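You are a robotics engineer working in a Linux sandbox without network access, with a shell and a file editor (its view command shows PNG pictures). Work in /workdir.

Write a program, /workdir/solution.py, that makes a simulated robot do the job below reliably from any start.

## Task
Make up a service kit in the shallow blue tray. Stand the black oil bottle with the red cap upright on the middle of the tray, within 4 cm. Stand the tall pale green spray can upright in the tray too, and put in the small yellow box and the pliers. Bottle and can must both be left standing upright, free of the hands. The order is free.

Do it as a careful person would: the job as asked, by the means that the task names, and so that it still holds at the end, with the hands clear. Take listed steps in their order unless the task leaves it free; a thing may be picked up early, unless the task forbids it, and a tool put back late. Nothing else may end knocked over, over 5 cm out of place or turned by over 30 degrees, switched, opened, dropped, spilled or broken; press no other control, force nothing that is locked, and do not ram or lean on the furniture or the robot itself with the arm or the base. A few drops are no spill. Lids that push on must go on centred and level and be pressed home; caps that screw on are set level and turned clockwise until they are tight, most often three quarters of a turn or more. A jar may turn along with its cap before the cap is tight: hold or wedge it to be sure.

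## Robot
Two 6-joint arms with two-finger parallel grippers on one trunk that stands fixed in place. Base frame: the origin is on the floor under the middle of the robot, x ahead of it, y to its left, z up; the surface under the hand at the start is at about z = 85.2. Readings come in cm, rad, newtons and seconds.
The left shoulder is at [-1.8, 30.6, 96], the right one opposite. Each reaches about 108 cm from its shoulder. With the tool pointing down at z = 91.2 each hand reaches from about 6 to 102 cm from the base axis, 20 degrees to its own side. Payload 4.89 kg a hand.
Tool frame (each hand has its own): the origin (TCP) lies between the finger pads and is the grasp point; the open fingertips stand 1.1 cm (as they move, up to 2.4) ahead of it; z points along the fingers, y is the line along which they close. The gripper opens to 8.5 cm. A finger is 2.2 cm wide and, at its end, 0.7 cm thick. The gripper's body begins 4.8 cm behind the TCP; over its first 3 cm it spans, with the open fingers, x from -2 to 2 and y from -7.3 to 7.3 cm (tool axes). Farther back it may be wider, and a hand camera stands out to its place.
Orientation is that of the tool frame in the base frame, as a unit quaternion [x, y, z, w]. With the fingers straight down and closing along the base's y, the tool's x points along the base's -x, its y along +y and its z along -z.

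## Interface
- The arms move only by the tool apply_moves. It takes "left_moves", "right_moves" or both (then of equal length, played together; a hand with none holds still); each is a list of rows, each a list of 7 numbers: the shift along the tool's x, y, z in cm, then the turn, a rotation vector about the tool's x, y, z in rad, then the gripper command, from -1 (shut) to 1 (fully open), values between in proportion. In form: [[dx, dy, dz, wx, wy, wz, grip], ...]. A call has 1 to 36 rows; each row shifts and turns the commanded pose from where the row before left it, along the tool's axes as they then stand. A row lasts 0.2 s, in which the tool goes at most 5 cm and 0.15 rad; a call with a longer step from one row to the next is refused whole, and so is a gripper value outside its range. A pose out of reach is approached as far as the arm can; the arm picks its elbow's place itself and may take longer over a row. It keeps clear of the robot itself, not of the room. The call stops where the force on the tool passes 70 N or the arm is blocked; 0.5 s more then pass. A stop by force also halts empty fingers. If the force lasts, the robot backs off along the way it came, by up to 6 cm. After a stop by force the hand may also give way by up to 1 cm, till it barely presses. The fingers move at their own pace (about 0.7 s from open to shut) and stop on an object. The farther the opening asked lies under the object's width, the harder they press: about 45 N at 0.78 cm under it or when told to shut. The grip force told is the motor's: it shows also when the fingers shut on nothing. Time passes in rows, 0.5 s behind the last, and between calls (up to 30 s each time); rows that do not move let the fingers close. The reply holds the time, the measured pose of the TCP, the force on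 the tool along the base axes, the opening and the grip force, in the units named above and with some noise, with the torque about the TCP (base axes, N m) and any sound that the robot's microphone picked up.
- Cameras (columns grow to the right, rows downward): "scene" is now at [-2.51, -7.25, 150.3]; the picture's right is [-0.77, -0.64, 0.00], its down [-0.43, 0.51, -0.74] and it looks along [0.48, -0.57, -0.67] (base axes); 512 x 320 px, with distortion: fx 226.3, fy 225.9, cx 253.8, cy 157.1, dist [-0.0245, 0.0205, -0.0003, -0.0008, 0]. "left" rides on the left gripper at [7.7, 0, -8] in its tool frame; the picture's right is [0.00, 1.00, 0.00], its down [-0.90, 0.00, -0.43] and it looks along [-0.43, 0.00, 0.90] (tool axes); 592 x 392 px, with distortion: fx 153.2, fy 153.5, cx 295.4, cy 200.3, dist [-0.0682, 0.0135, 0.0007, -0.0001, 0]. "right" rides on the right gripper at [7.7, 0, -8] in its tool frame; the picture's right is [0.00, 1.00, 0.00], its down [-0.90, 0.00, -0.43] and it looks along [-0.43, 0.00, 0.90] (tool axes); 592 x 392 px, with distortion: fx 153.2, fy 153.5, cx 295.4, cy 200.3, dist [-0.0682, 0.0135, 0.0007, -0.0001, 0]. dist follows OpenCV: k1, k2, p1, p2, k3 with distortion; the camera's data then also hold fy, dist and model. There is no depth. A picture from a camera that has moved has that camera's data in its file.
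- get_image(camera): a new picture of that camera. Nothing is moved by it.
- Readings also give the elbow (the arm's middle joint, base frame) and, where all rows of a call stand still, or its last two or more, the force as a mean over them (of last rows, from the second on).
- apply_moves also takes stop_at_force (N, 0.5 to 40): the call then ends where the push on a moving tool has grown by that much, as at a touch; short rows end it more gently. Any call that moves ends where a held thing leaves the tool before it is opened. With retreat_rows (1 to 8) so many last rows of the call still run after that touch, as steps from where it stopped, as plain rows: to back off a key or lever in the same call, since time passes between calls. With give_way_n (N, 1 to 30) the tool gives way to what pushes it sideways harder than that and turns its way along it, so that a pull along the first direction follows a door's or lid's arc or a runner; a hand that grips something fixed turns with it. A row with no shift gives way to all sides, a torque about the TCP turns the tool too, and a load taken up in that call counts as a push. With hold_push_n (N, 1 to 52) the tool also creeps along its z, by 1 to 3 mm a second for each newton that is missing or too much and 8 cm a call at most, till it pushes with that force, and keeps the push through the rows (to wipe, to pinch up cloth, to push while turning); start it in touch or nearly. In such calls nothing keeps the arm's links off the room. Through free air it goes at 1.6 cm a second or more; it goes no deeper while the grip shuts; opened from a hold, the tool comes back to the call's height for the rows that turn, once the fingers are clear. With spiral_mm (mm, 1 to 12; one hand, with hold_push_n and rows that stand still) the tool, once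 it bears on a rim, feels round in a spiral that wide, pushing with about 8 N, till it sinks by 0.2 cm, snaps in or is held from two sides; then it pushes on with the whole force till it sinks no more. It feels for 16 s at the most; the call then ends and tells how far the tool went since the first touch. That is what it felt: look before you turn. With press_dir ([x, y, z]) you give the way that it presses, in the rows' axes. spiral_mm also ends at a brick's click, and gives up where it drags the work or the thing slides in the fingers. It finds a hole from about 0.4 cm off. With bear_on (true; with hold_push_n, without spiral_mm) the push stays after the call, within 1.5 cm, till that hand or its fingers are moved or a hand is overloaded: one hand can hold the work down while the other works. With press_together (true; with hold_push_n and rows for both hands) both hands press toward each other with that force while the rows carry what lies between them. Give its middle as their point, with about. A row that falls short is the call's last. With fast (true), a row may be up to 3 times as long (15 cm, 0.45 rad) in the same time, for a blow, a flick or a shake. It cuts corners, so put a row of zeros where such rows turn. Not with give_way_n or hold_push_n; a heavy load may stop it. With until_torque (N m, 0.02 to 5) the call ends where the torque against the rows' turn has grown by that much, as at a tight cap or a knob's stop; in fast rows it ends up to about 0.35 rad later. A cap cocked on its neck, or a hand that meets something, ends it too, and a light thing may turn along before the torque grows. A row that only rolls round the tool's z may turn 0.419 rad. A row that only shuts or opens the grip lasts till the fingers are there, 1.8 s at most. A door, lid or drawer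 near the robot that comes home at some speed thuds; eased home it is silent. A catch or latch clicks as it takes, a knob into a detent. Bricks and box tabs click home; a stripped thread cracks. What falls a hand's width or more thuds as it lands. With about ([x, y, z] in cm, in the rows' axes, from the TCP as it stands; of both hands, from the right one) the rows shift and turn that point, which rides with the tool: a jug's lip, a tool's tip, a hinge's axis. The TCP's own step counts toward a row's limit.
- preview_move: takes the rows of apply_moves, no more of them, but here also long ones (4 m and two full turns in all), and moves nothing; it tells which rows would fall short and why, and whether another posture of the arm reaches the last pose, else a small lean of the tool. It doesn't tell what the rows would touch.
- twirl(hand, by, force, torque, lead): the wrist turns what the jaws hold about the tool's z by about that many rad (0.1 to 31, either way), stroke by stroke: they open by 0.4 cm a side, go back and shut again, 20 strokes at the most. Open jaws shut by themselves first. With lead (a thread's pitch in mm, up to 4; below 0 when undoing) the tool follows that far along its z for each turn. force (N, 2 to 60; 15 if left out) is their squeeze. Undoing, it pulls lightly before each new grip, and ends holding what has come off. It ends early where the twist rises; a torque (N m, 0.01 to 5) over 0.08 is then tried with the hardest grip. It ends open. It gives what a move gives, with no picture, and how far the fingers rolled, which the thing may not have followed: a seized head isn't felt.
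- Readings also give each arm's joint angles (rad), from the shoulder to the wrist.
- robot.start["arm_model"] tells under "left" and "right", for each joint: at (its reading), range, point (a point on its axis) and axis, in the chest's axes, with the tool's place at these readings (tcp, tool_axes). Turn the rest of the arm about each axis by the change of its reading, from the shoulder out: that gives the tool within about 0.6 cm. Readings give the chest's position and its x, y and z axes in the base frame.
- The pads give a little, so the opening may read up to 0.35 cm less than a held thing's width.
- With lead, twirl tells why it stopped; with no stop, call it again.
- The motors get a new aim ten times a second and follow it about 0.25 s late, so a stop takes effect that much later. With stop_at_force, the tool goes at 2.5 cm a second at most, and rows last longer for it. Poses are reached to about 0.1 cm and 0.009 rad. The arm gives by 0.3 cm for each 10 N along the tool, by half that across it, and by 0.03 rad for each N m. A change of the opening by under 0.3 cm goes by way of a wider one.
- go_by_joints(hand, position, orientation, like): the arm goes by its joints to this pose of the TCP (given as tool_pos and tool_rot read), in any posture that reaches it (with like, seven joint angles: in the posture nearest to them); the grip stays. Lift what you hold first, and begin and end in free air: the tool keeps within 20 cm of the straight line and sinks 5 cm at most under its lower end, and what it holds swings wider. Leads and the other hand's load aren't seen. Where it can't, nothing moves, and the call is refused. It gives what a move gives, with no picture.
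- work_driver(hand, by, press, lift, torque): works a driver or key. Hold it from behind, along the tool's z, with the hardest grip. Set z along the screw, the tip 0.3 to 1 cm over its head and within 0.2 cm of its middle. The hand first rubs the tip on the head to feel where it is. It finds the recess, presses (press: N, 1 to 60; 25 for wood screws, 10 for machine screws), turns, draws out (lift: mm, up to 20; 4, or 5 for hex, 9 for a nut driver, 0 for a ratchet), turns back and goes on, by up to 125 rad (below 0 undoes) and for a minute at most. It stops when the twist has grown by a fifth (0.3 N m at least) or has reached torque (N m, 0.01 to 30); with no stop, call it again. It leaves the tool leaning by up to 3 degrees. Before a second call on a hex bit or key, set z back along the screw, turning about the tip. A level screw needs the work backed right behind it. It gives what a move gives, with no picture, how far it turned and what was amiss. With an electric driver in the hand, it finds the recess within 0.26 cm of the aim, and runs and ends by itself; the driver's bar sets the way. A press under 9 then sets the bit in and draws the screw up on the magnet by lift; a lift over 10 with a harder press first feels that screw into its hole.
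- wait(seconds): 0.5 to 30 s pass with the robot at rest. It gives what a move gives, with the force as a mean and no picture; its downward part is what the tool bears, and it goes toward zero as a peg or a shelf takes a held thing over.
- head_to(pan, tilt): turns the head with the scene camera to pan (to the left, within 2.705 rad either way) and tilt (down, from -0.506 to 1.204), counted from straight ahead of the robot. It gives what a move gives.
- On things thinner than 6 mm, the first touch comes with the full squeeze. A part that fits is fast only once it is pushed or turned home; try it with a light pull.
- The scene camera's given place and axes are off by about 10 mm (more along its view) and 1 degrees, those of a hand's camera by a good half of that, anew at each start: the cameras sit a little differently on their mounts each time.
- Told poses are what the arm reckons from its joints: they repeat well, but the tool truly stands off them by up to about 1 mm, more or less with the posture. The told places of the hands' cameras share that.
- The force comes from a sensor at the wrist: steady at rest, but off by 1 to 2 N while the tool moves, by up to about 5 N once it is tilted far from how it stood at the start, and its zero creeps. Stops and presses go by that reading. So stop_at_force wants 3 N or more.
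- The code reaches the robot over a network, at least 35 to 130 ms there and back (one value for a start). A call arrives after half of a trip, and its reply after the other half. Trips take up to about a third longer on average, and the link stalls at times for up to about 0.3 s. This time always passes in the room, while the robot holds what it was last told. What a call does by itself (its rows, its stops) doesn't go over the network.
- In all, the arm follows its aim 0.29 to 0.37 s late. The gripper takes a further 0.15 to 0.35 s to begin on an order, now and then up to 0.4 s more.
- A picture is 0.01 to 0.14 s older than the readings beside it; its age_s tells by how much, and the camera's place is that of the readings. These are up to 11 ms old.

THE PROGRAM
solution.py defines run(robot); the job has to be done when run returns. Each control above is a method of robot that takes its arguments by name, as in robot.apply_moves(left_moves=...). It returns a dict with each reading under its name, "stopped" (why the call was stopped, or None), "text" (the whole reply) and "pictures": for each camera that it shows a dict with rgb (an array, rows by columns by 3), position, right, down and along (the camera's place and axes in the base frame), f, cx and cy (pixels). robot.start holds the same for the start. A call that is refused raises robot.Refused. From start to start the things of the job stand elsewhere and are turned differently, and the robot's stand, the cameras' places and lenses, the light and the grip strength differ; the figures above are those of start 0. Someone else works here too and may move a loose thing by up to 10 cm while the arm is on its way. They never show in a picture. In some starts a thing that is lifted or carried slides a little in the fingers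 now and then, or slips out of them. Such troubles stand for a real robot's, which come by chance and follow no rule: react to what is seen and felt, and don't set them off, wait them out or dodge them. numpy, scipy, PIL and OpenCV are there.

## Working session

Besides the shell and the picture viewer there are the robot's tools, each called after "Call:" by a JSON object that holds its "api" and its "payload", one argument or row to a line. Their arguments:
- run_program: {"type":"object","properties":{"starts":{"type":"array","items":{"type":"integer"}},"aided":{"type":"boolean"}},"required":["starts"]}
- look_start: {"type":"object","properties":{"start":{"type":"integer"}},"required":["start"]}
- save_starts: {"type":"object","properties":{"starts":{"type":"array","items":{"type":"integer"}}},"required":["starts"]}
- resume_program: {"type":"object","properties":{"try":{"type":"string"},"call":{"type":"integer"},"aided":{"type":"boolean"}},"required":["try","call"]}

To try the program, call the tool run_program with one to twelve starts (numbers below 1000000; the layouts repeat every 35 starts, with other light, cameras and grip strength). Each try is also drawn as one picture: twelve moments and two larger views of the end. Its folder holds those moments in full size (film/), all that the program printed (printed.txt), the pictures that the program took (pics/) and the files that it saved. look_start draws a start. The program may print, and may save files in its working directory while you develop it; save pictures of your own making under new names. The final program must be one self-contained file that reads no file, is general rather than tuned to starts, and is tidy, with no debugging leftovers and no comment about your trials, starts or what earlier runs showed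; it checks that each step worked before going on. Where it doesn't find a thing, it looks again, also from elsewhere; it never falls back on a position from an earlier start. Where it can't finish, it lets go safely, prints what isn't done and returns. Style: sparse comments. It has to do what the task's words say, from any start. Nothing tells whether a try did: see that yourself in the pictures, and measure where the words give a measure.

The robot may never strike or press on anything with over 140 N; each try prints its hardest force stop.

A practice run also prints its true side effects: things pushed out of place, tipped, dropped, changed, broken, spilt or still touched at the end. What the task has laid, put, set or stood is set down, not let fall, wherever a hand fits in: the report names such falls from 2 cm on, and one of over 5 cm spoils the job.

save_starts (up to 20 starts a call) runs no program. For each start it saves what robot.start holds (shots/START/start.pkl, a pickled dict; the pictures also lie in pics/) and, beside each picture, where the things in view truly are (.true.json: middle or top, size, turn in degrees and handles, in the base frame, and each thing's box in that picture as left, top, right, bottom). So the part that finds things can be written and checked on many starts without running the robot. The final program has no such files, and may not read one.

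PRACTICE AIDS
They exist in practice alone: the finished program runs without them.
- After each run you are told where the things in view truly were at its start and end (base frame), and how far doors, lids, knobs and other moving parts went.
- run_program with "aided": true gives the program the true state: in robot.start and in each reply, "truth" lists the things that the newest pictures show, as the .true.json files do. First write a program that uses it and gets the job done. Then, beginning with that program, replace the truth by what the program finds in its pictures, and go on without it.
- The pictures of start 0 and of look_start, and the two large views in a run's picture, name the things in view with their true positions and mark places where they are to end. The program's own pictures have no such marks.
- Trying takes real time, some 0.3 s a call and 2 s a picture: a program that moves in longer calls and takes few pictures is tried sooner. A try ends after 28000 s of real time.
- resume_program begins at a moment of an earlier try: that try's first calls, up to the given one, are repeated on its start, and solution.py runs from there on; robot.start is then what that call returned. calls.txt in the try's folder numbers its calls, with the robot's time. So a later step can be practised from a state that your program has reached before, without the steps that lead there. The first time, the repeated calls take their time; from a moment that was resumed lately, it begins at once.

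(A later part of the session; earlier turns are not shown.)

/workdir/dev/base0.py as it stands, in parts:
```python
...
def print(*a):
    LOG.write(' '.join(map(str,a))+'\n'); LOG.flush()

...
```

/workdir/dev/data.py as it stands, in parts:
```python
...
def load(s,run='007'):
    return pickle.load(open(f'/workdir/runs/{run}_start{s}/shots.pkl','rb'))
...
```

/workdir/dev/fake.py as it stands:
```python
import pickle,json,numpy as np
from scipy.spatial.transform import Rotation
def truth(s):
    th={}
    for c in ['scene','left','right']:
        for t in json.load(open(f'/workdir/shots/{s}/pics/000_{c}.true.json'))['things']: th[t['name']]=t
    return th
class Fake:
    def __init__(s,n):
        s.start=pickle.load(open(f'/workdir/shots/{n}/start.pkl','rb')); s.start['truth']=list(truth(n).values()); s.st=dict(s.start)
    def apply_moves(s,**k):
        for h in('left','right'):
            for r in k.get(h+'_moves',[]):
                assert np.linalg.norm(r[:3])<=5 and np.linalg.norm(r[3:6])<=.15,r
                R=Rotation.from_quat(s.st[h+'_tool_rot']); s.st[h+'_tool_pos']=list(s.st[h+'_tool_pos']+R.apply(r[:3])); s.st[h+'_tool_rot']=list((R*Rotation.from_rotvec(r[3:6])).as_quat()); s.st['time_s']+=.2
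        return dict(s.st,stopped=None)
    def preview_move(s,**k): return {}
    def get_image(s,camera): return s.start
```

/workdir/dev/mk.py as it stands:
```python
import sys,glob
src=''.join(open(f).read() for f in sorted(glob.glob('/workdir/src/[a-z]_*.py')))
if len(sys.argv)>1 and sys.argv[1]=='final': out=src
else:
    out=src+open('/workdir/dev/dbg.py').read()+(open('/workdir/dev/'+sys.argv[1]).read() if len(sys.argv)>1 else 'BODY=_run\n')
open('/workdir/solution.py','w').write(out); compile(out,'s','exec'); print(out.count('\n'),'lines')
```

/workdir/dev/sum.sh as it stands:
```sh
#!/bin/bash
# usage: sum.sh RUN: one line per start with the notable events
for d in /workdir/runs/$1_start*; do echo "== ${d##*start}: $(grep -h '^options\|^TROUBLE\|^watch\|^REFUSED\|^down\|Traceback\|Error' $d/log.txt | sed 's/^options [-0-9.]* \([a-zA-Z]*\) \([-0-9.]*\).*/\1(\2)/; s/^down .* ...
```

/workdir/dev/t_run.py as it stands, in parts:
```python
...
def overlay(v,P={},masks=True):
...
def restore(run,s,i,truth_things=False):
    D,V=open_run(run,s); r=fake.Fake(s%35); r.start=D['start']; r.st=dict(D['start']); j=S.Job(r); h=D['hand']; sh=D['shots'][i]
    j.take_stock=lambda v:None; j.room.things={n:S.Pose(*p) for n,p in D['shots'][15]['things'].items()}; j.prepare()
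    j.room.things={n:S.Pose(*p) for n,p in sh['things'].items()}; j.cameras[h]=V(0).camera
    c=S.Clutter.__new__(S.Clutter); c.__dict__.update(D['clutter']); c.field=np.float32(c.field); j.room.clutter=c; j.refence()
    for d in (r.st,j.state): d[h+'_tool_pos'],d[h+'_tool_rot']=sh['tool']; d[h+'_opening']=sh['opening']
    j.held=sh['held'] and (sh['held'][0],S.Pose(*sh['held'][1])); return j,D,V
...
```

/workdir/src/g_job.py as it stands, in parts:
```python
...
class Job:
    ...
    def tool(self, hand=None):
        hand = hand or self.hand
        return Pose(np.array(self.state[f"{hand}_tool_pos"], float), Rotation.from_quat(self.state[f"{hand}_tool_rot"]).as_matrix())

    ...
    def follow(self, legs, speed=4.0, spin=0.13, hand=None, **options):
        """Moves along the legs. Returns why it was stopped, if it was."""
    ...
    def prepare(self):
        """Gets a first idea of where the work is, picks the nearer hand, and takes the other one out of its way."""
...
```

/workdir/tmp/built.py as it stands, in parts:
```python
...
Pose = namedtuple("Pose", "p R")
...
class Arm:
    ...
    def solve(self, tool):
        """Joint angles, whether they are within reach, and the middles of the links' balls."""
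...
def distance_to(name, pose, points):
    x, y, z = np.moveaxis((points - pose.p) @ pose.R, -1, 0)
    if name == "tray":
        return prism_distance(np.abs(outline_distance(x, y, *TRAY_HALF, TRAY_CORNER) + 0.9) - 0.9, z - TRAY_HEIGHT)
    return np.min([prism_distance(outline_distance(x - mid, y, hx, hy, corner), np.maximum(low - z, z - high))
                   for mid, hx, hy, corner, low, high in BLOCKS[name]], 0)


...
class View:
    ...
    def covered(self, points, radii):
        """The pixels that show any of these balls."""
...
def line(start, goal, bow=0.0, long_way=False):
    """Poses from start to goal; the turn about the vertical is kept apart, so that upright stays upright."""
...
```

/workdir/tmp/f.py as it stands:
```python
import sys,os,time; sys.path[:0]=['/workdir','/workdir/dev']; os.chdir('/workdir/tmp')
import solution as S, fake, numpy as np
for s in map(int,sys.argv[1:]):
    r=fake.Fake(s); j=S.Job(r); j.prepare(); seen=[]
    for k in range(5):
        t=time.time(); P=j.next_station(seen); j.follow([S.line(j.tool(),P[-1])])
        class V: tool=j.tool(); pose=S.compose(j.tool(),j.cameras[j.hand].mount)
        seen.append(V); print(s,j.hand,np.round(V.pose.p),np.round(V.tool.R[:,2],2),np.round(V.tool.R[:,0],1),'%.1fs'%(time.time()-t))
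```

Call:
{"api": "run_program", "payload": {
  "starts": [166,167,168,169,170,171,172,173],
  "aided": true
}}

```text
start 166: the program ran to its end; ended at 173 s after 107 calls; force stops 0; side effects: none; picture: runs/029_start166/film.png
truly, at the start (base frame, cm): motor oil bottle middle [49.0, -25.5, 96.3], turned 21.0 degrees; blue tray top [34.0, -53.3, 85.6], turned 92.0 degrees; parts cleaner can middle [53.3, -64.6, 95.7], turned 106.0 degrees; yellow spark plug box middle [37.3, -25.0, 89.4], turned 15.0 degrees; blue parts tray middle [34.0, -53.3, 87.1], turned 92.0 degrees; blue pliers middle [73.0, -55.0, 85.7], turned -180.0 degrees; lid middle [49.0, -25.5, 106.7], turned 21.0 degrees; spray button middle [53.3, -64.6, 107.6], slid to -0.0 (shut 0.0, open 0.3); sliding vice jaw middle [63.0, -24.3, 96.0], slid to 0.8 (shut 0.0, open 8.0); vice handle middle [61.6, -15.0, 86.3], turned to 576.0 degrees (shut 0.0, open 5760.0); oily rag middle [59.1, -51.2, 89.5], turned 130.0 degrees
truly, at the end (base frame, cm): motor oil bottle middle [49.0, -25.5, 96.3], turned 21.0 degrees; blue tray top [34.0, -53.3, 85.6], turned 92.0 degrees; parts cleaner can middle [53.3, -64.6, 95.7], turned 106.0 degrees; yellow spark plug box middle [36.0, -41.0, 86.9], turned -116.0 degrees; blue parts tray middle [34.0, -53.3, 87.1], turned 92.0 degrees; blue pliers middle [73.0, -55.0, 85.7], turned -180.0 degrees; lid middle [49.0, -25.5, 106.7], turned 21.0 degrees; spray button middle [53.3, -64.6, 107.6], slid to -0.0 (shut 0.0, open 0.3); sliding vice jaw middle [63.0, -24.3, 96.0], slid to 0.8 (shut 0.0, open 8.0)
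truly, parts that move: spray button slides from 0 (shut) to 3 (open) mm: -0 at the start, -0 to -0 on the way, -0 at the end; sliding vice jaw slides from 0 (shut) to 80 (open) mm: 8 at the start, 8 to 8 on the way, 8 at the end; vice handle turns from 0 (shut) to 5760 (open) degrees: 576 at the start, 576 to 576 on the way, 576 at the end; pliers handle turns from 0 (shut) to 32 (open) degrees: -0 at the start, -0 to -0 on the way, -0 at the end
The kit is complete.

start 167: the program ran to its end; ended at 200 s after 116 calls; force stops 0; side effects: cleaner can tipped; cleaner can was dropped, not set down; parts cleaner can was let fall 8 cm into its place; picture: runs/029_start167/film.png
truly, at the start (base frame, cm): motor oil bottle middle [50.0, -31.0, 96.3], turned 90.0 degrees; blue tray top [34.0, -53.3, 85.6], turned 92.0 degrees; parts cleaner can middle [68.7, -73.9, 95.7], turned -102.0 degrees; yellow spark plug box middle [40.0, -27.8, 89.4], turned -91.0 degrees; blue parts tray middle [34.0, -53.3, 87.1], turned 92.0 degrees; blue pliers middle [73.0, -55.0, 85.7], turned -180.0 degrees; spray button middle [68.7, -73.9, 107.6], slid to -0.0 (shut 0.0, open 0.3); lid middle [50.0, -31.0, 106.7], turned 90.0 degrees; oily rag middle [59.1, -51.2, 89.5], turned 130.0 degrees; pliers handle middle [71.4, -56.7, 85.7], turned to -0.0 degrees (shut 0.0, open 32.0); sliding vice jaw middle [63.0, -24.3, 96.0], slid to 0.8 (shut 0.0, open 8.0); vice handle middle [61.6, -15.0, 86.3], turned to 576.0 degrees (shut 0.0, open 5760.0)
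truly, at the end (base frame, cm): motor oil bottle middle [50.0, -31.0, 96.3], turned 90.0 degrees; blue tray top [33.7, -53.3, 85.6], turned 92.0 degrees; parts cleaner can middle [32.2, -54.4, 89.5], turned -92.0 degrees; yellow spark plug box middle [40.0, -27.8, 89.4], turned -91.0 degrees; blue parts tray middle [33.7, -53.3, 87.1], turned 92.0 degrees; blue pliers middle [73.0, -55.0, 85.7], turned -180.0 degrees; lid middle [50.0, -31.0, 106.7], turned 90.0 degrees
truly, parts that move: spray button slides from 0 (shut) to 3 (open) mm: -0 at the start, -0 to -0 on the way, -0 at the end; pliers handle turns from 0 (shut) to 32 (open) degrees: -0 at the start, -0 to -0 on the way, -0 at the end; sliding vice jaw slides from 0 (shut) to 80 (open) mm: 8 at the start, 8 to 8 on the way, 8 at the end; vice handle turns from 0 (shut) to 5760 (open) degrees: 576 at the start, 576 to 576 on the way, 576 at the end
Stopped: no way to go on.
Not set down in the tray as asked: can.

start 168: the program ran to its end; ended at 163 s after 108 calls; force stops 0; side effects: none; picture: runs/029_start168/film.png
truly, at the start (base frame, cm): motor oil bottle middle [44.7, -37.3, 96.3], turned 53.0 degrees; blue tray top [33.1, -70.3, 85.6], turned 79.0 degrees; parts cleaner can middle [69.6, -82.5, 95.7], turned 26.0 degrees; yellow spark plug box middle [22.0, -33.2, 89.4], turned 54.0 degrees; blue parts tray middle [33.1, -70.3, 87.1], turned 79.0 degrees; blue pliers middle [74.0, -63.6, 85.7], turned -8.0 degrees; lid middle [44.7, -37.3, 106.7], turned 53.0 degrees; sliding vice jaw middle [63.0, -29.3, 96.0], slid to 0.8 (shut 0.0, open 8.0); vice handle middle [61.6, -20.0, 86.3], turned to 576.0 degrees (shut 0.0, open 5760.0); oily rag middle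 [59.1, -56.2, 89.5], turned 130.0 degrees
truly, at the end (base frame, cm): motor oil bottle middle [44.7, -37.3, 96.3], turned 53.0 degrees; blue tray top [33.1, -70.3, 85.6], turned 79.0 degrees; parts cleaner can middle [69.6, -82.5, 95.7], turned 26.0 degrees; yellow spark plug box middle [35.2, -58.7, 89.8], turned 20.0 degrees; blue parts tray middle [33.1, -70.3, 87.1], turned 79.0 degrees; blue pliers middle [74.0, -63.6, 85.7], turned -8.0 degrees; lid middle [44.7, -37.3, 106.7], turned 53.0 degrees; sliding vice jaw middle [63.0, -29.3, 96.0], slid to 0.8 (shut 0.0, open 8.0); spray button middle [69.6, -82.5, 107.6], slid to -0.0 (shut 0.0, open 0.3)
truly, parts that move: sliding vice jaw slides from 0 (shut) to 80 (open) mm: 8 at the start, 8 to 8 on the way, 8 at the end; vice handle turns from 0 (shut) to 5760 (open) degrees: 576 at the start, 576 to 576 on the way, 576 at the end; spray button slides from 0 (shut) to 3 (open) mm: -0 at the start, -0 to -0 on the way, -0 at the end; pliers handle turns from 0 (shut) to 32 (open) degrees: -0 at the start, -0 to -0 on the way, -0 at the end
The kit is complete.

start 169: the program ran to its end; ended at 172 s after 110 calls; force stops 0; side effects: none; picture: runs/029_start169/film.png
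truly, at the start (base frame, cm): motor oil bottle middle [50.0, -41.0, 96.3], turned 90.0 degrees; blue tray top [34.0, -63.3, 85.6], turned 92.0 degrees; parts cleaner can middle [70.9, -85.0, 95.7], turned 85.0 degrees; yellow spark plug box middle [31.9, -37.7, 89.4], turned -9.0 degrees; blue parts tray middle [34.0, -63.3, 87.1], turned 92.0 degrees; blue pliers middle [73.9, -71.7, 85.7], turned 165.0 degrees; lid middle [50.0, -41.0, 106.7], turned 90.0 degrees; oily rag middle [59.1, -61.2, 89.5], turned 130.0 degrees; sliding vice jaw middle [63.0, -34.3, 96.0], slid to 0.8 (shut 0.0, open 8.0); pliers handle middle [71.9, -72.9, 85.7], turned to -0.0 degrees (shut 0.0, open 32.0); vice handle middle [61.6, -25.0, 86.3], turned to 576.0 degrees (shut 0.0, open 5760.0)
truly, at the end (base frame, cm): motor oil bottle middle [50.0, -41.0, 96.3], turned 90.0 degrees; blue tray top [33.8, -63.2, 85.6], turned 92.0 degrees; parts cleaner can middle [28.6, -51.7, 96.1], turned 22.0 degrees; yellow spark plug box middle [31.9, -37.7, 89.4], turned -9.0 degrees; blue parts tray middle [33.8, -63.2, 87.1], turned 92.0 degrees; blue pliers middle [73.9, -71.7, 85.7], turned 165.0 degrees; spray button middle [28.6, -51.7, 108.0], slid to -0.0 (shut 0.0, open 0.3); lid middle [50.0, -41.0, 106.7], turned 90.0 degrees
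truly, parts that move: sliding vice jaw slides from 0 (shut) to 80 (open) mm: 8 at the start, 8 to 8 on the way, 8 at the end; pliers handle turns from 0 (shut) to 32 (open) degrees: -0 at the start, -0 to -0 on the way, -0 at the end; vice handle turns from 0 (shut) to 5760 (open) degrees: 576 at the start, 576 to 576 on the way, 576 at the end; spray button slides from 0 (shut) to 3 (open) mm: -0 at the start, -0 to -0 on the way, -0 at the end
The kit is complete.

start 170: the program ran to its end; ended at 212 s after 135 calls; force stops 0; side effects: none; picture: runs/029_start170/film.png
truly, at the start (base frame, cm): motor oil bottle middle [50.0, -31.0, 96.3], turned 90.0 degrees; blue tray top [31.5, -68.4, 85.6], turned -83.0 degrees; parts cleaner can middle [57.7, -73.5, 95.7], turned 21.0 degrees; yellow spark plug box middle [24.0, -23.8, 89.4], turned -2.0 degrees; blue parts tray middle [31.5, -68.4, 87.1], turned -83.0 degrees; blue pliers middle [71.0, -69.7, 85.7], turned 179.0 degrees; lid middle [50.0, -31.0, 106.7], turned 90.0 degrees; oily rag middle [59.1, -51.2, 89.5], turned 130.0 degrees; sliding vice jaw middle [63.0, -24.3, 96.0], slid to 0.8 (shut 0.0, open 8.0); vice handle middle [61.6, -15.0, 86.3], turned to 576.0 degrees (shut 0.0, open 5760.0)
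truly, at the end (base frame, cm): motor oil bottle middle [50.0, -31.0, 96.3], turned 90.0 degrees; blue tray top [31.5, -68.4, 85.6], turned -83.0 degrees; parts cleaner can middle [57.7, -73.5, 95.7], turned 21.0 degrees; yellow spark plug box middle [35.5, -79.7, 87.1], turned 126.0 degrees; blue parts tray middle [31.5, -68.4, 87.1], turned -83.0 degrees; blue pliers middle [71.0, -69.7, 85.7], turned 179.0 degrees; spray button middle [57.7, -73.5, 107.6], slid to -0.0 (shut 0.0, open 0.3)
truly, parts that move: sliding vice jaw slides from 0 (shut) to 80 (open) mm: 8 at the start, 8 to 8 on the way, 8 at the end; vice handle turns from 0 (shut) to 5760 (open) degrees: 576 at the start, 576 to 576 on the way, 576 at the end; spray button slides from 0 (shut) to 3 (open) mm: -0 at the start, -0 to -0 on the way, -0 at the end; pliers handle turns from 0 (shut) to 32 (open) degrees: -0 at the start, -0 to -0 on the way, -0 at the end
The kit is complete.

start 171: the program ran to its end; ended at 169 s after 110 calls; force stops 0; side effects: none; picture: runs/029_start171/film.png
truly, at the start (base frame, cm): motor oil bottle middle [51.8, -33.0, 96.3], turned -91.0 degrees; blue tray top [32.3, -71.6, 85.6], turned 104.0 degrees; parts cleaner can middle [60.0, -71.1, 95.7], turned 138.0 degrees; yellow spark plug box middle [30.9, -29.4, 89.4], turned 33.0 degrees; blue parts tray middle [32.3, -71.6, 87.1], turned 104.0 degrees; blue pliers middle [73.2, -61.6, 85.7], turned 14.0 degrees; lid middle [51.8, -33.0, 106.7], turned -91.0 degrees; spray button middle [60.0, -71.1, 107.6], slid to -0.0 (shut 0.0, open 0.3); oily rag middle [59.1, -56.2, 89.5], turned 130.0 degrees; sliding vice jaw middle [63.0, -29.3, 96.0], slid to 0.8 (shut 0.0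, open 8.0); vice handle middle [61.6, -20.0, 86.3], turned to 576.0 degrees (shut 0.0, open 5760.0)
truly, at the end (base frame, cm): motor oil bottle middle [51.8, -33.0, 96.3], turned -91.0 degrees; blue tray top [32.0, -71.7, 85.6], turned 103.0 degrees; parts cleaner can middle [26.5, -60.1, 96.1], turned 54.0 degrees; yellow spark plug box middle [30.9, -29.4, 89.4], turned 33.0 degrees; blue parts tray middle [32.0, -71.7, 87.1], turned 103.0 degrees; blue pliers middle [73.2, -61.6, 85.7], turned 14.0 degrees; spray button middle [26.5, -60.1, 108.0], slid to -0.0 (shut 0.0, open 0.3); lid middle [51.8, -33.0, 106.7], turned -91.0 degrees; oily rag middle [59.1, -56.2, 89.5], turned 130.0 degrees
truly, parts that move: spray button slides from 0 (shut) to 3 (open) mm: -0 at the start, -0 to -0 on the way, -0 at the end; sliding vice jaw slides from 0 (shut) to 80 (open) mm: 8 at the start, 8 to 8 on the way, 8 at the end; vice handle turns from 0 (shut) to 5760 (open) degrees: 576 at the start, 576 to 576 on the way, 576 at the end; pliers handle turns from 0 (shut) to 32 (open) degrees: -0 at the start, -0 to -0 on the way, -0 at the end
The kit is complete.

start 172: the program ran to its end; ended at 205 s after 131 calls; force stops 0; side effects: none; picture: runs/029_start172/film.png
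truly, at the start (base frame, cm): motor oil bottle middle [50.0, -26.0, 96.3], turned 90.0 degrees; blue tray top [34.0, -48.3, 85.6], turned 92.0 degrees; parts cleaner can middle [53.1, -68.2, 95.7], turned 81.0 degrees; yellow spark plug box middle [33.1, -18.0, 89.4], turned -119.0 degrees; blue parts tray middle [34.0, -48.3, 87.1], turned 92.0 degrees; blue pliers middle [67.8, -71.0, 85.7], turned -25.0 degrees; lid middle [50.0, -26.0, 106.7], turned 90.0 degrees; sliding vice jaw middle [63.0, -19.3, 96.0], slid to 0.8 (shut 0.0, open 8.0); vice handle middle [61.6, -10.0, 86.3], turned to 576.0 degrees (shut 0.0, open 5760.0); oily rag middle [59.1, -46.2, 89.5], turned 130.0 degrees
truly, at the end (base frame, cm): motor oil bottle middle [50.0, -26.0, 96.3], turned 90.0 degrees; blue tray top [34.0, -48.3, 85.6], turned 92.0 degrees; parts cleaner can middle [53.1, -68.2, 95.7], turned 81.0 degrees; yellow spark plug box middle [31.0, -36.2, 86.9], turned 121.0 degrees; blue parts tray middle [34.0, -48.3, 87.1], turned 92.0 degrees; blue pliers middle [67.8, -71.0, 85.7], turned -25.0 degrees; lid middle [50.0, -26.0, 106.7], turned 90.0 degrees
truly, parts that move: sliding vice jaw slides from 0 (shut) to 80 (open) mm: 8 at the start, 8 to 8 on the way, 8 at the end; vice handle turns from 0 (shut) to 5760 (open) degrees: 576 at the start, 576 to 576 on the way, 576 at the end; spray button slides from 0 (shut) to 3 (open) mm: -0 at the start, -0 to -0 on the way, -0 at the end
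The kit is complete.

start 173: the program ran to its end; ended at 191 s after 112 calls; force stops 0; side effects: cleaner can tipped; picture: runs/029_start173/film.png
truly, at the start (base frame, cm): motor oil bottle middle [50.0, -31.0, 96.3], turned 90.0 degrees; blue tray top [33.5, -68.0, 85.6], turned -81.0 degrees; parts cleaner can middle [70.3, -77.5, 95.7], turned 46.0 degrees; yellow spark plug box middle [22.8, -28.7, 89.4], turned 145.0 degrees; blue parts tray middle [33.5, -68.0, 87.1], turned -81.0 degrees; blue pliers middle [73.0, -55.0, 85.7], turned -180.0 degrees; lid middle [50.0, -31.0, 106.7], turned 90.0 degrees; sliding vice jaw middle [63.0, -24.3, 96.0], slid to 0.8 (shut 0.0, open 8.0); oily rag middle [59.1, -51.2, 89.5], turned 130.0 degrees; vice handle middle [61.6, -15.0, 86.3], turned to 576.0 degrees (shut 0.0, open 5760.0)
truly, at the end (base frame, cm): motor oil bottle middle [50.0, -31.0, 96.3], turned 90.0 degrees; blue tray top [31.9, -68.0, 85.6], turned -79.0 degrees; parts cleaner can middle [29.4, -62.9, 89.6], turned -79.0 degrees; yellow spark plug box middle [22.8, -28.7, 89.4], turned 145.0 degrees; blue parts tray middle [31.9, -68.0, 87.1], turned -79.0 degrees; blue pliers middle [73.0, -55.0, 85.7], turned -180.0 degrees; lid middle [50.0, -31.0, 106.7], turned 90.0 degrees; sliding vice jaw middle [63.0, -24.3, 96.0], slid to 0.8 (shut 0.0, open 8.0); vice handle middle [61.6, -15.0, 86.3], turned to 576.0 degrees (shut 0.0, open 5760.0); oily rag middle [59.1, -51.2, 89.5], turned 130.0 degrees
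truly, parts that move: sliding vice jaw slides from 0 (shut) to 80 (open) mm: 8 at the start, 8 to 8 on the way, 8 at the end; vice handle turns from 0 (shut) to 5760 (open) degrees: 576 at the start, 576 to 576 on the way, 576 at the end; spray button slides from 0 (shut) to 3 (open) mm: -0 at the start, -0 to -0 on the way, -0 at the end; pliers handle turns from 0 (shut) to 32 (open) degrees: -0 at the start, -0 to -0 on the way, -0 at the end
Stopped: no way to go on.
Not set down in the tray as asked: can.
```

```bash
cd /workdir && dev/sum.sh 029; for s in 167 173; do echo "=== $s"; awk '/INJECT/{f=1} f' runs/029_start$s/log.txt | grep -v "apply" | cut -c1-260 | head -16; done; cd dev; 
```

```text
== 166: box(0.56) [the box slipped out] box(1.25) d-0.04 
== 167: can(1.1) [the can slipped out] None() None() None() None() 
== 168: box(1.1) [the box slipped out] box(0.6) d0.65 
== 169: can(1.1) [the can slipped out] can(-0.88) w:can:0.48>0.59 d0.31 
== 170: box(1.1) [the box slipped out] box(1.19) w:box:0.0>0.92 [something has moved] box(1.58) d0.05 
== 171: can(1.1) [the can slipped out] can(2.36) d0.13 
== 172: box(1.1) w:tray:0.46>0.06 [the box slipped out] box(1.08) w:box:0.0>0.92 [something has moved] box(1.01) d-0.07 
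== 173: can(-0.33) [the can slipped out] None() None() None() None() 
=== 167
INJECT can -1.14
#60 t=105.0 wait r 0 {'seconds': 1.5} p [45.14, -53.68, 107.2] o 8.52 F [-1.89, 1.28, -0.54] q1 -0.14  
TROUBLE the can slipped out
things {'tray': [33.79, -53.45, 85.2, 1.61, 0.0], 'bottle': [49.94, -30.93, 85.2, 1.57, 0.0], 'box': [39.81, -27.83, 85.2, 1.62, 0.0], 'can': [45.05, -53.64, 85.6, 0.0, 0.0], 'pliers': [73.82, -58.57, 85.2, -0.92, 0.0]}
#65 pic 23 right tray [33.7, -53.3, 85.6] 92.0; can [32.2, -54.4, 89.5] -92.0; tray [33.7, -53.3, 87.1] 92.0
#68 pic 24 right 
backers can 1 [0.48, 0.25]
#71 pic 25 right button [20.3, -54.7, 90.4] 
backers can 2 [0.43, 0.23, 0.55]
#74 pic 26 right 
backers can 3 [0.46, 0.24, 0.52, 0.55]
options 5.0 None None None
things {'tray': [33.79, -53.45, 85.2, 1.61, 0.0], 'bottle': [49.94, -30.93, 85.2, 1.57, 0.0], 'box': [39.81, -27.83, 85.2, 1.62, 0.0], 'can': [42.24, -54.24, 88.85, -1.02, 1.45], 'pliers': [73.82, -58.57, 85.2, -0.92, 0.0]}
#77 pic 27 right 
#80 pic 28 right 
backers can 1 [0.57, 0.26]
=== 173
INJECT can -1.64
#62 t=101.2 wait r 0 {'seconds': 1.5} p [43.2, -59.67, 105.89] o 8.47 F [1.62, -2.74, -4.04] q1 -0.3  
TROUBLE the can slipped out
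things {'tray': [33.51, -67.9, 85.2, 1.73, 0.0], 'bottle': [50.05, -30.98, 85.2, 1.57, 0.0], 'box': [22.91, -28.86, 85.2, 2.54, 0.0], 'can': [43.08, -59.67, 85.6, 0.0, 0.0], 'pliers': [73.92, -58.48, 85.2, -0.93, 0.0]}
#67 pic 24 right tray [31.9, -68.0, 85.6] -79.0; can [29.4, -62.9, 89.6] -79.0; tray [31.9, -68.0, 87.1] -79.0
#70 pic 25 right 
backers can 2 [0.59, 0.68]
#73 pic 26 right flap [89.8, -29.9, 90.9] 90.0
backers can 3 [0.59, 0.68, 0.3]
#76 pic 27 right 
backers can 4 [0.59, 0.68, 0.3, 0.31]
options 5.0 None None None
things {'tray': [33.51, -67.9, 85.2, 1.73, 0.0], 'bottle': [50.05, -30.98, 85.2, 1.57, 0.0], 'box': [22.91, -28.86, 85.2, 2.54, 0.0], 'can': [39.52, -62.14, 88.36, -0.94, 1.43], 'pliers': [73.92, -58.48, 85.2, -0.93, 0.0]}
#79 pic 28 right 
#82 pic 29 right 
backers can 2 [0.32, 0.7]
```

```bash
cd /workdir/dev && python t_fallen.py 029 173 can 24 25 26 27 2>&1 | cut -c1-230; python t_fallen.py 029 167 can 23 24 25 26 2>&1 | cut -c1-230
```

```text
parts cleaner can [29.4, -62.9, 89.6] -79.0 86
spray button [47.9, -62.8, 112.9] None None
    backers can 3 [0.58 0.66 0.3  0.31]
2.1642351150512695 1.7967546064519346 mid [[29.3, -62.9, 89.9], [18.5, -63.7, 91.7]] tilt 80.0
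0.012116670608520508 None
[ 0.24  0.02 -0.97] [1.  0.1 0.2] gap -0.1 step 0/1 ball 0 at [ 20. -40.  96.] [('box', 9.9), ('bench', 10.8)] q [-1.4 -0.5  2.6  2.1  1.3  1.7] | [0.8] -0.1
[ 0.11  0.01 -0.99] [1.  0.1 0.1] gap -1.5 step 0/1 ball 0 at [ 19. -38.  96.] [('box', 8.5), ('bench', 10.8)] q [-1.3 -0.4  2.6  2.2  1.5  1.8] | [-1.2] -1.5
[-0.03 -0.   -1.  ] [ 1.   0.1 -0. ] gap -2.4 step 0/1 ball 0 at [ 19. -37.  96.] [('box', 7.6), ('bench', 10.8)] q [-1.2 -0.3  2.5  2.2  1.6  1.9] | [-2.5] -2.4
[-0.17 -0.01 -0.99] [ 1.   0.1 -0.2] gap -3.1 step 0/1 ball 0 at [ 18. -35.  96.] [('box', 6.9), ('bench', 10.8)] q [-1.1 -0.3  2.4  2.1  1.7  2. ] | [-3.3] -3.1
[ 0.24  0.02 -0.97] [-1.  -0.1 -0.2] gap -0.1 step 0/1 ball 0 at [ 20. -40.  96.] [('box', 9.9), ('bench', 10.8)] q [-1.4 -0.5  2.6  2.1  1.3 -1.5] | [0.8] -0.1
[ 0.11  0.01 -0.99] [-1.  -0.1 -0.1] gap -1.5 step 0/1 ball 0 at [ 19. -38.  96.] [('box', 8.5), ('bench', 10.8)] q [-1.3 -0.4  2.6  2.2  1.5 -1.3] | [-1.2] -1.5
[-0.03 -0.   -1.  ] [-1.  -0.1  0. ] gap -2.4 step 0/1 ball 0 at [ 19. -37.  96.] [('box', 7.6), ('bench', 10.8)] q [-1.2 -0.3  2.5  2.2  1.6 -1.2] | [-2.5] -2.4
[-0.17 -0.01 -0.99] [-1.  -0.1  0.2] gap -3.1 step 0/1 ball 0 at [ 18. -35.  96.] [('box', 6.9), ('bench', 10.8)] q [-1.1 -0.3  2.4  2.1  1.7 -1.1] | [-3.3] -3.1
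parts cleaner can [32.2, -54.4, 89.5] -92.0 86
spray button [20.3, -54.7, 90.4] None None
    backers can 3 [0.45 0.23 0.51 0.54]
4.7457544803619385 1.6398060838815876 mid [[31.8, -54.3, 90.3], [20.9, -54.5, 91.4]] tilt 84.0
0.020815372467041016 None
[ 0.31  0.01 -0.95] [0.9 0.  0.3] gap -2.8 step 0/1 ball 0 at [ 19. -38.  96.] [('tray', 7.2), ('bench', 10.8)] q [-1.3 -0.8  2.7  2.   1.3  1.9] | [-5.7] -2.8
[ 0.18  0.   -0.98] [1.  0.  0.2] gap -2.6 step 0/1 ball 0 at [ 18. -36.  96.] [('tray', 7.4), ('bench', 10.8)] q [-1.1 -0.6  2.6  2.1  1.4  2. ] | [-2.7] -2.6
[ 0.04  0.   -1.  ] [1. 0. 0.] gap -2.1 step 0/1 ball 0 at [ 17. -34.  96.] [('tray', 7.9), ('bench', 10.8)] q [-1.  -0.5  2.6  2.1  1.5  2.1] | [-2.2] -2.1
[-0.1 -0.  -1. ] [ 1.   0.  -0.1] gap -1.5 step 0/1 ball 0 at [ 17. -33.  96.] [('tray', 8.5), ('bench', 10.8)] q [-0.9 -0.4  2.5  2.   1.6  2.2] | [-1.3] -1.5
[ 0.31  0.01 -0.95] [-0.9 -0.  -0.3] gap -2.8 step 0/1 ball 0 at [ 19. -38.  96.] [('tray', 7.2), ('bench', 10.8)] q [-1.3 -0.8  2.7  2.   1.3 -1.3] | [-5.7] -2.8
[ 0.18  0.   -0.98] [-1.  -0.  -0.2] gap -2.6 step 0/1 ball 0 at [ 18. -36.  96.] [('tray', 7.4), ('bench', 10.8)] q [-1.1 -0.6  2.6  2.1  1.4 -1.1] | [-2.7] -2.6
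[ 0.04  0.   -1.  ] [-1. -0. -0.] gap -2.1 step 0/1 ball 0 at [ 17. -34.  96.] [('tray', 7.9), ('bench', 10.8)] q [-1.  -0.5  2.6  2.1  1.5 -1. ] | [-2.2] -2.1
[-0.1 -0.  -1. ] [-1.  -0.   0.1] gap -1.5 step 0/1 ball 0 at [ 17. -33.  96.] [('tray', 8.5), ('bench', 10.8)] q [-0.9 -0.4  2.5  2.   1.6 -0.9] | [-1.3] -1.5
```

View /workdir/v/m.png

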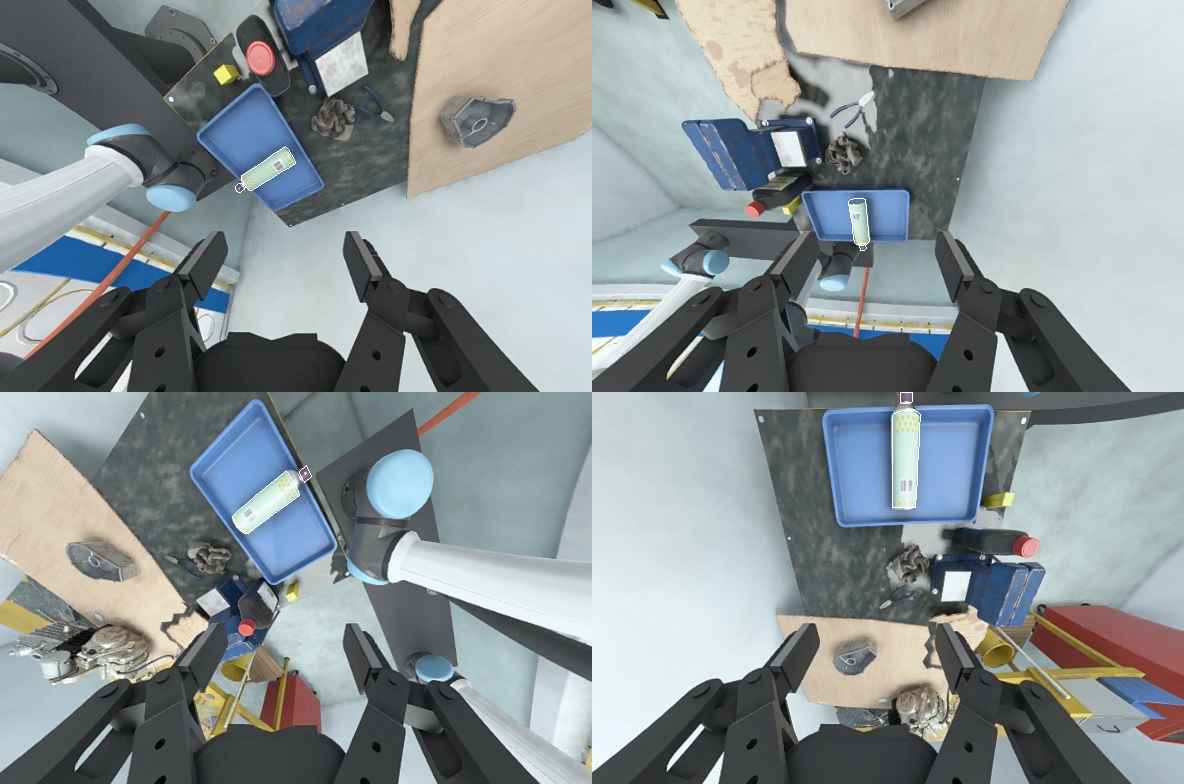

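```bash
cd /workdir && grep -n "RADII\|9\.3" -r dev/*.py tmp/src_021/*.py runs/0*/solution.py 2>/dev/null | grep "RADII =" | awk -F: '{print $1": "$3}' | sed 's/_start[0-9]*//' | uniq | head -30; python - <<'E'
import pickle,glob
f=sorted(glob.glob('/workdir/shots/*/start.pkl'))[0]
d=pickle.load(open(f,'rb')); print(d['arm_model']['right']); print(d.keys())
E
```

```text
tmp/src_021/b_arm.py:     RADII = np.repeat([9.3, 8.0, 6.4, 5.6, 5.2], [5, 2, 8, 3, 3])
runs/007/solution.py:     RADII = np.repeat([9.3, 8.0, 6.4, 5.6, 5.2], [5, 2, 8, 3, 3])
runs/008/solution.py:     RADII = np.repeat([9.3, 8.0, 6.4, 5.6, 5.2], [5, 2, 8, 3, 3])
runs/009/solution.py:     RADII = np.repeat([9.3, 8.0, 6.4, 5.6, 5.2], [5, 2, 8, 3, 3])
runs/010/solution.py:     RADII = np.repeat([9.3, 8.0, 6.4, 5.6, 5.2], [5, 2, 8, 3, 3])
runs/013/solution.py:     RADII = np.repeat([9.3, 8.0, 6.4, 5.6, 5.2], [5, 2, 8, 3, 3])
runs/014/solution.py:     RADII = np.repeat([9.3, 8.0, 6.4, 5.6, 5.2], [5, 2, 8, 3, 3])
runs/015/solution.py:     RADII = np.repeat([9.3, 8.0, 6.4, 5.6, 5.2], [5, 2, 8, 3, 3])
runs/016/solution.py:     RADII = np.repeat([9.3, 8.0, 6.4, 5.6, 5.2], [5, 2, 8, 3, 3])
runs/017/solution.py:     RADII = np.repeat([9.3, 8.0, 6.4, 5.6, 5.2], [5, 2, 8, 3, 3])
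runs/018/solution.py:     RADII = np.repeat([9.3, 8.0, 6.4, 5.6, 5.2], [5, 2, 8, 3, 3])
runs/019/solution.py:     RADII = np.repeat([9.3, 8.0, 6.4, 5.6, 5.2], [5, 2, 8, 3, 3])
runs/020/solution.py:     RADII = np.repeat([9.3, 8.0, 6.4, 5.6, 5.2], [5, 2, 8, 3, 3])
runs/021/solution.py:     RADII = np.repeat([9.3, 8.0, 6.4, 5.6, 5.2], [5, 2, 8, 3, 3])
runs/022/solution.py:     RADII = np.repeat([9.3, 8.0, 6.4, 5.6, 5.2], [5, 2, 8, 3, 3])
runs/024/solution.py:     RADII = np.repeat([9.3, 8.0, 6.4, 5.6, 5.2], [5, 2, 8, 3, 3])
runs/025/solution.py:     RADII = np.repeat([9.3, 8.0, 6.4, 5.6, 5.2], [5, 2, 8, 3, 3])
runs/026/solution.py:     RADII = np.repeat([9.3, 8.0, 6.4, 5.6, 5.2], [5, 2, 8, 3, 3])
runs/027/solution.py:     RADII = np.repeat([9.3, 8.0, 6.4, 5.6, 5.2], [5, 2, 8, 3, 3])
runs/028/solution.py:     RADII = np.repeat([9.3, 8.0, 6.4, 5.6, 5.2], [5, 2, 8, 3, 3])
runs/029/solution.py:     RADII = np.repeat([9.3, 8.0, 6.4, 5.6, 5.2], [5, 2, 8, 3, 3])
{'at': [-0.55851, -0.09372, 0.0, 1.61164, 1.52001, 1.5694, -0.55903], 'range': [[-2.96706, 2.96706], [-1.65806, 1.95477], [0.0, 0.0], [0.03491, 2.86234], [-1.15192, 4.76475], [-2.96706, 2.96706], [-3.05433, 3.05433]], 'point': [[6.0, -42.0, 0.0], [13.31, -30.3, 0.0], [13.31, -30.3, 0.0], [3.0, -39.3, 42.31], [36.19, -60.04, 44.39], [42.92, -49.27, 44.39], [51.43, -54.57, 34.41]], 'axis': [[0.0, 0.0, 1.0], [0.5299, 0.848, 0.0], [0.0, 0.0, 0.0], [0.5299, 0.848, 0.0], [-0.5299, -0.848, 0.0], [-0.848, 0.5299, -0.0021], [0.0025, 0.0, -1.0]], 'slides': [False, False, False, False, False, False, False], 'tcp': [51.46, -54.57, 20.2], 'tool_axes': [[-1.0, -0.0005, -0.0025], [-0.0005, 1.0, 0.0], [0.0025, 0.0, -1.0]]}
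dict_keys(['stopped', 'text', 'time_s', 'left_tool_pos', 'left_tool_rot', 'left_ft_force', 'left_moment', 'left_opening', 'left_grip_force', 'left_joint angles', 'left_elbow', 'right_tool_pos', 'right_tool_rot', 'right_ft_force', 'right_moment', 'right_opening', 'right_grip_force', 'right_joint angles', 'right_elbow', 'chest position', 'chest axes', 'head pan, tilt', 'pictures', 'arm_model'])
```

```bash
cd /workdir && ls -d runs/0{01,02,03,04,05,06,11,12}* | tr '\n' ' '; for f in e2 e3 e4 e5 e6 x_round; do echo "--- $f"; head -c 700 dev/$f.py; echo; done; for r in runs/011_start*/ runs/012_start*/; do echo $r; tail -n 12 $r/printed.txt | cut -c1-200; done | head -60
```

```text
runs/003_start15 runs/004_start0 runs/005_start0 runs/005_start2 runs/005_start34 runs/006_start18 runs/011_start9 runs/012_start9 --- e2
from ed import *
sub('src/c_camera.py','''        "yellow": (g - b > 0.4) & (np.abs(r - g) < 0.22 * (g - b)) & (g > np.log(55)),
''','''        "yellow": (g - b > 0.4) & (np.abs(r - g) < 0.22 * (g - b)) & (g > np.log(55)) | glaring_yellow,
''')
sub('src/c_camera.py','''def colour_masks(r, g, b):
''','''def colour_masks(r, g, b):
    glaring_yellow = (g - b > np.where(g > np.log(255), 0.14, 0.25)) & (np.abs(r - g + 0.02) < 0.04) & (g > np.log(190))
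''')
sub('src/d_find.py','(-1.3, 1.3), (-1.5, 1.5), (0, 8.5)','(-1.4, 1.4), (-1.4, 1.4), (0, 8.5)')
sub('src/d_find.py','("box", 1.45)','("box", 1.4)')
sub('src/b_arm.py','"box": [(0, 1.3, 1.5, 0, 0, 8.5)]','"box": [(0, 1.5, 1.5, 0, 0, 8.5)]')
sub(
--- e3
from ed import *
F='src/d_find.py'
cut(F,'LYING = {name','SLACK =','''FALLEN = {name: [Pose(half * np.sin(tilt) * UP, turn([tilt, 0, 0])) for tilt in tilts]
          for name, half, tilts in (("bottle", 2.9, (1.57, 1.42, 1.25)), ("can", 3.25, (1.57, 1.4)), ("box", 1.4, (1.57,)))}
CAP = np.array([0, 0, 21.5])
''')
sub(F,'''def patch_at(''','''def is_upright(pose):
    return lean_of(pose.R) < 0.5


def lowest_point(name, pose):
    return (apply(pose, BALLS[name][:, :3])[..., 2] - BALLS[name][:, 3]).min(-1)


def main_spot(name, pose):
    """The middle of the thing's largest coloured part."""
    return apply(pose, PARTS[name][-1][1]).mean(0)


def patch_at(''')
cut(F,'def sightings(','def 
--- e4
from ed import *
F='src/f_plan.py'
cut(F,'    share, upright, cap = np.linspace','    path = Pose(caps','''    share, upright, cap = np.linspace(0, 1, 18)[:, None], at_rest(name, pose.R), pose.p + pose.R @ CAP
    swing = turn_between(pose.R, upright)
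    caps = pose.p + turn(share * swing) @ (cap - pose.p) + share ** 4 * max(BENCH + TRAY_HEIGHT + 1.2 - pose.p[2], 1) * UP
    turns = turn(share * (upright_turn(-tool.R[:, 2]) + 0.6 * unit(swing)))
''')
sub(F,'''    share, upright, cap = np.linspace(0, 1, 18)[:, None], at_rest(name, pose.R), pose.p + pose.R @ CAP
    swing = turn_between(pose.R, upright)
''','''    share, swing, cap = np.linspace(0, 1, 18)[:, None], upright_turn(pose.R[:, 2]),
--- e5
from ed import *
F='src/f_plan.py'
cut(F,'def lift(','def in_tray(','''def lift(name, pose, tool):
    """The path that takes the gripped thing off the bench, and the thing's pose in the hand after it.
    A fallen bottle is swung up about its foot. Only while it lies low can its weight turn the cap between the fingers."""
    if name != "bottle" or is_upright(pose):
        return line(tool, shifted(tool, UP)), compose(invert(tool), pose)
    tilt, axis, cap = lean_of(pose.R), unit(upright_turn(pose.R[:, 2])), pose.p + pose.R @ CAP
    angles = np.linspace(0, tilt, 16)[:, None]
    edge = pose.p + 2.9 * np.cross(axis, -pose.R[:, 2])
    caps = edge + turn(angles * axis) @ (cap - edge)
    c
--- e6
from ed import *
F='src/g_job.py'
sub(F,'''                if found and found.score > SURE[name] and (len(views) > 2 or name == "pliers" or is_upright(found.pose)):
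''','''                plain = found and (name == "pliers" or is_upright(found.pose))
                if found and found.score > SURE[name] * (1 if plain else 2) and len(views) > (1 if plain else 2):
''')
sub(F,'''        self.carry([path], speed=0.5 if len(path.p) < 4 else 1.5)
''','''        if self.carry([path], speed=0.5, stop_at_force=25):
            self.abandon()
            raise Trouble(f"the {name} is stuck")
''')
sub(F,'''            if self.is_refused(plan.legs + [line(backed(plan.tool, HOVER), plan.tool)]):''','''  
--- x_round

def BODY(robot):
    job=Job(robot); job.prepare(); ims=[]
    for pan in (2.7,1.7,-1.7,-2.7):
        robot.head_to(pan=pan,tilt=0.55); ims.append(robot.get_image(camera='scene')['pictures']['scene']['rgb'][...,::-1])
    cv2.imwrite('round.png',np.hstack(ims)); job.look()

runs/011_start9/
runs/012_start9/ls: cannot access 'runs/001*': No such file or directory
ls: cannot access 'runs/002*': No such file or directory
```

```bash
cd /workdir/dev && cat > t_sh.py <<'E'
from t_run import *
ims=[]
for run,s,i in (('029',167,23),('029',167,25),('028',146,48),('028',146,53)):
    j,D,V=restore(run,s,i); v=V(i); im=overlay(v,{},False); im=cv2.resize(im,None,fx=1.5,fy=1.5); arm=j.room.arms[j.hand]; q,ok,b=arm.solve(j.tool())
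    for k in (0,2):
      for r,c in ((9.3,(0,0,255)),(6.0,(0,255,0))):
        m=cv2.resize(np.uint8(v.covered(b[k][None],[r])),None,fx=1.5,fy=1.5); cv2.drawContours(im,cv2.findContours(m,0,1)[0],-1,c,1)
    ims.append(im)
cv2.imwrite('/workdir/v/m.png',np.vstack([np.hstack(ims[k:k+2]) for k in range(0,len(ims),2)]))
E
python t_sh.py
```

```text
(no output)
```

View /workdir/v/m.png

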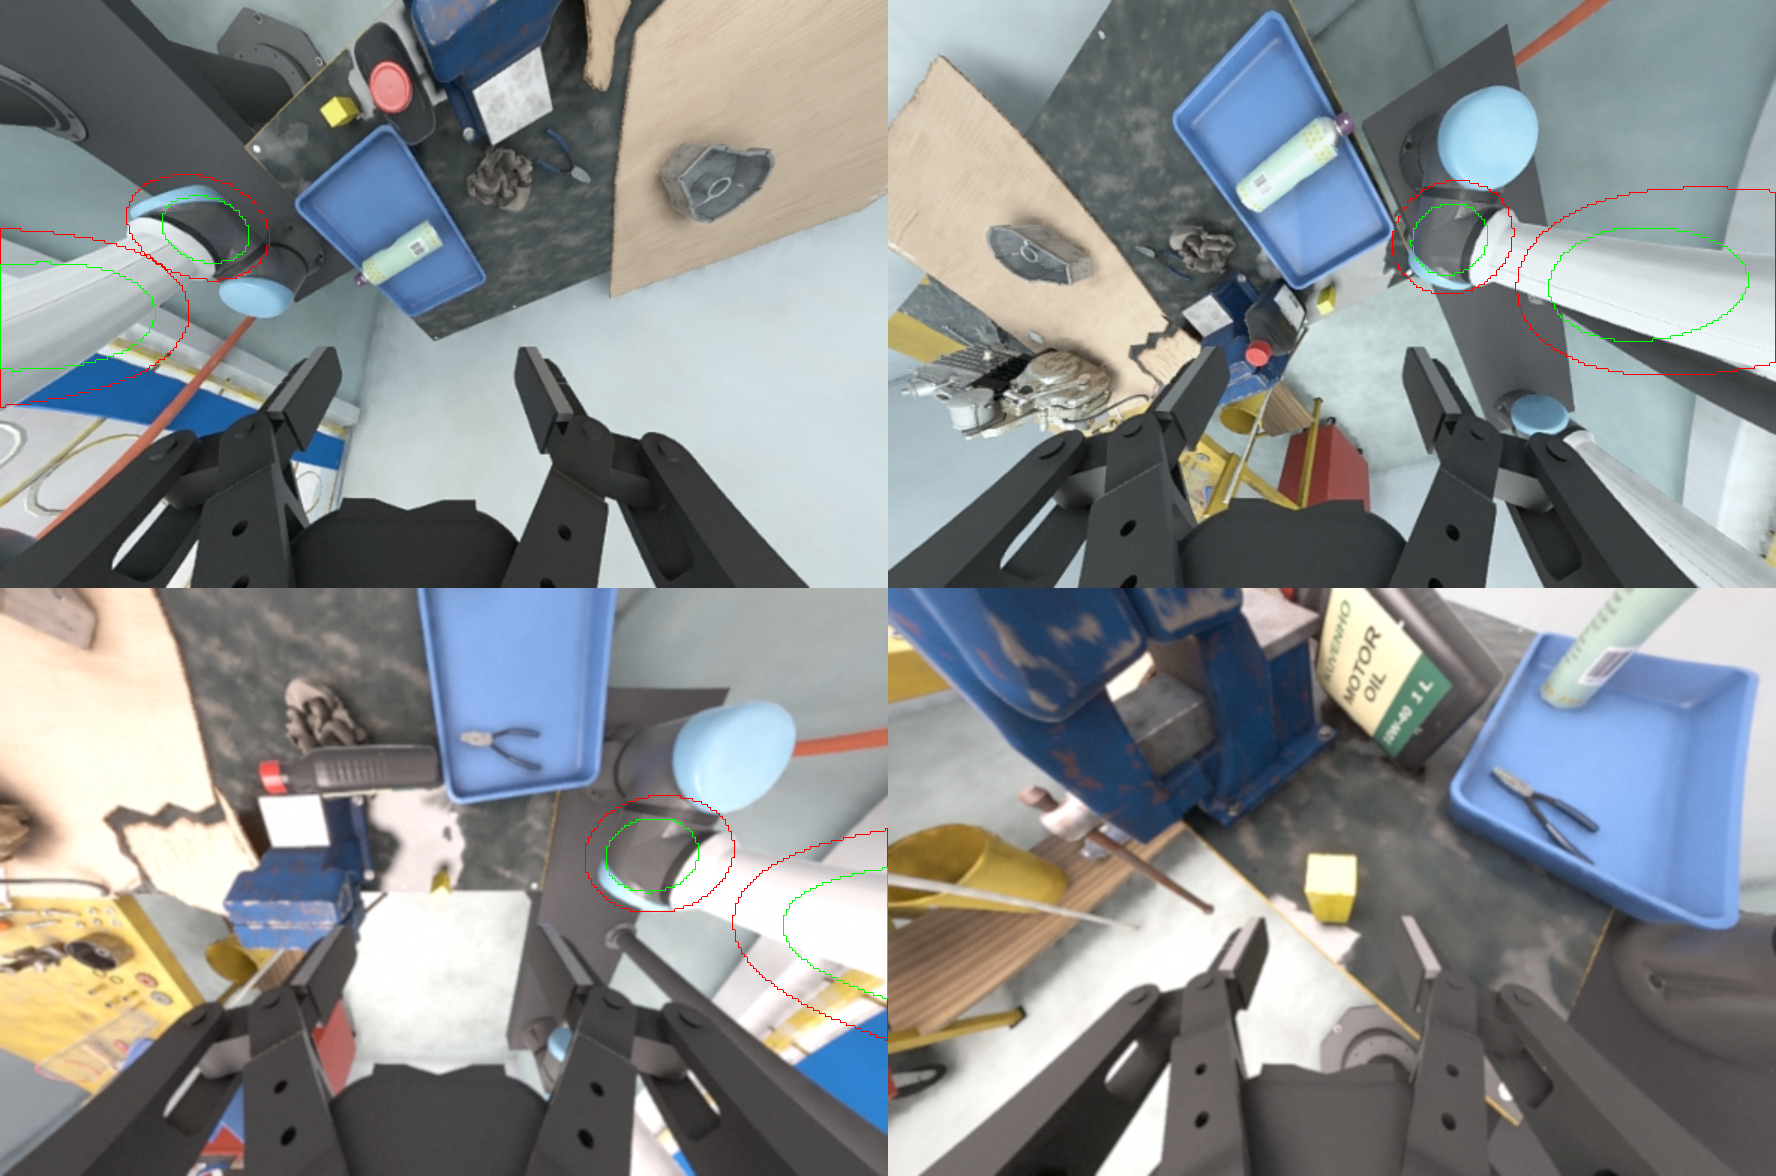

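```bash
cd /workdir && cat > dev/x_sh.py <<'E'
def BODY(robot):
    job=Job(robot); job.prepare(); arm=job.room.arms[job.hand]; tray=job.room.things['tray']
    for a in np.radians([-25,-35,-45,-55,-65,-75]):
        p=np.array([6+45*np.cos(a),-42+45*np.sin(a),125.]); T=Pose(p,job.tool().R)
        s=job.follow([line(job.tool(),T)],speed=2); q,ok,b=arm.solve(job.tool())
        r=robot.get_image(camera='right'); t=[x for x in r['truth'] if x['name']=='blue parts tray']
        print(s,np.round(q[0],2),np.round(distance_to('tray',tray,b[0]),1),np.round(b[0],1),t and (t[0]['centre'],t[0].get('yaw')))
E
python dev/mk.py x_sh.py
```

```text
1725 lines
```

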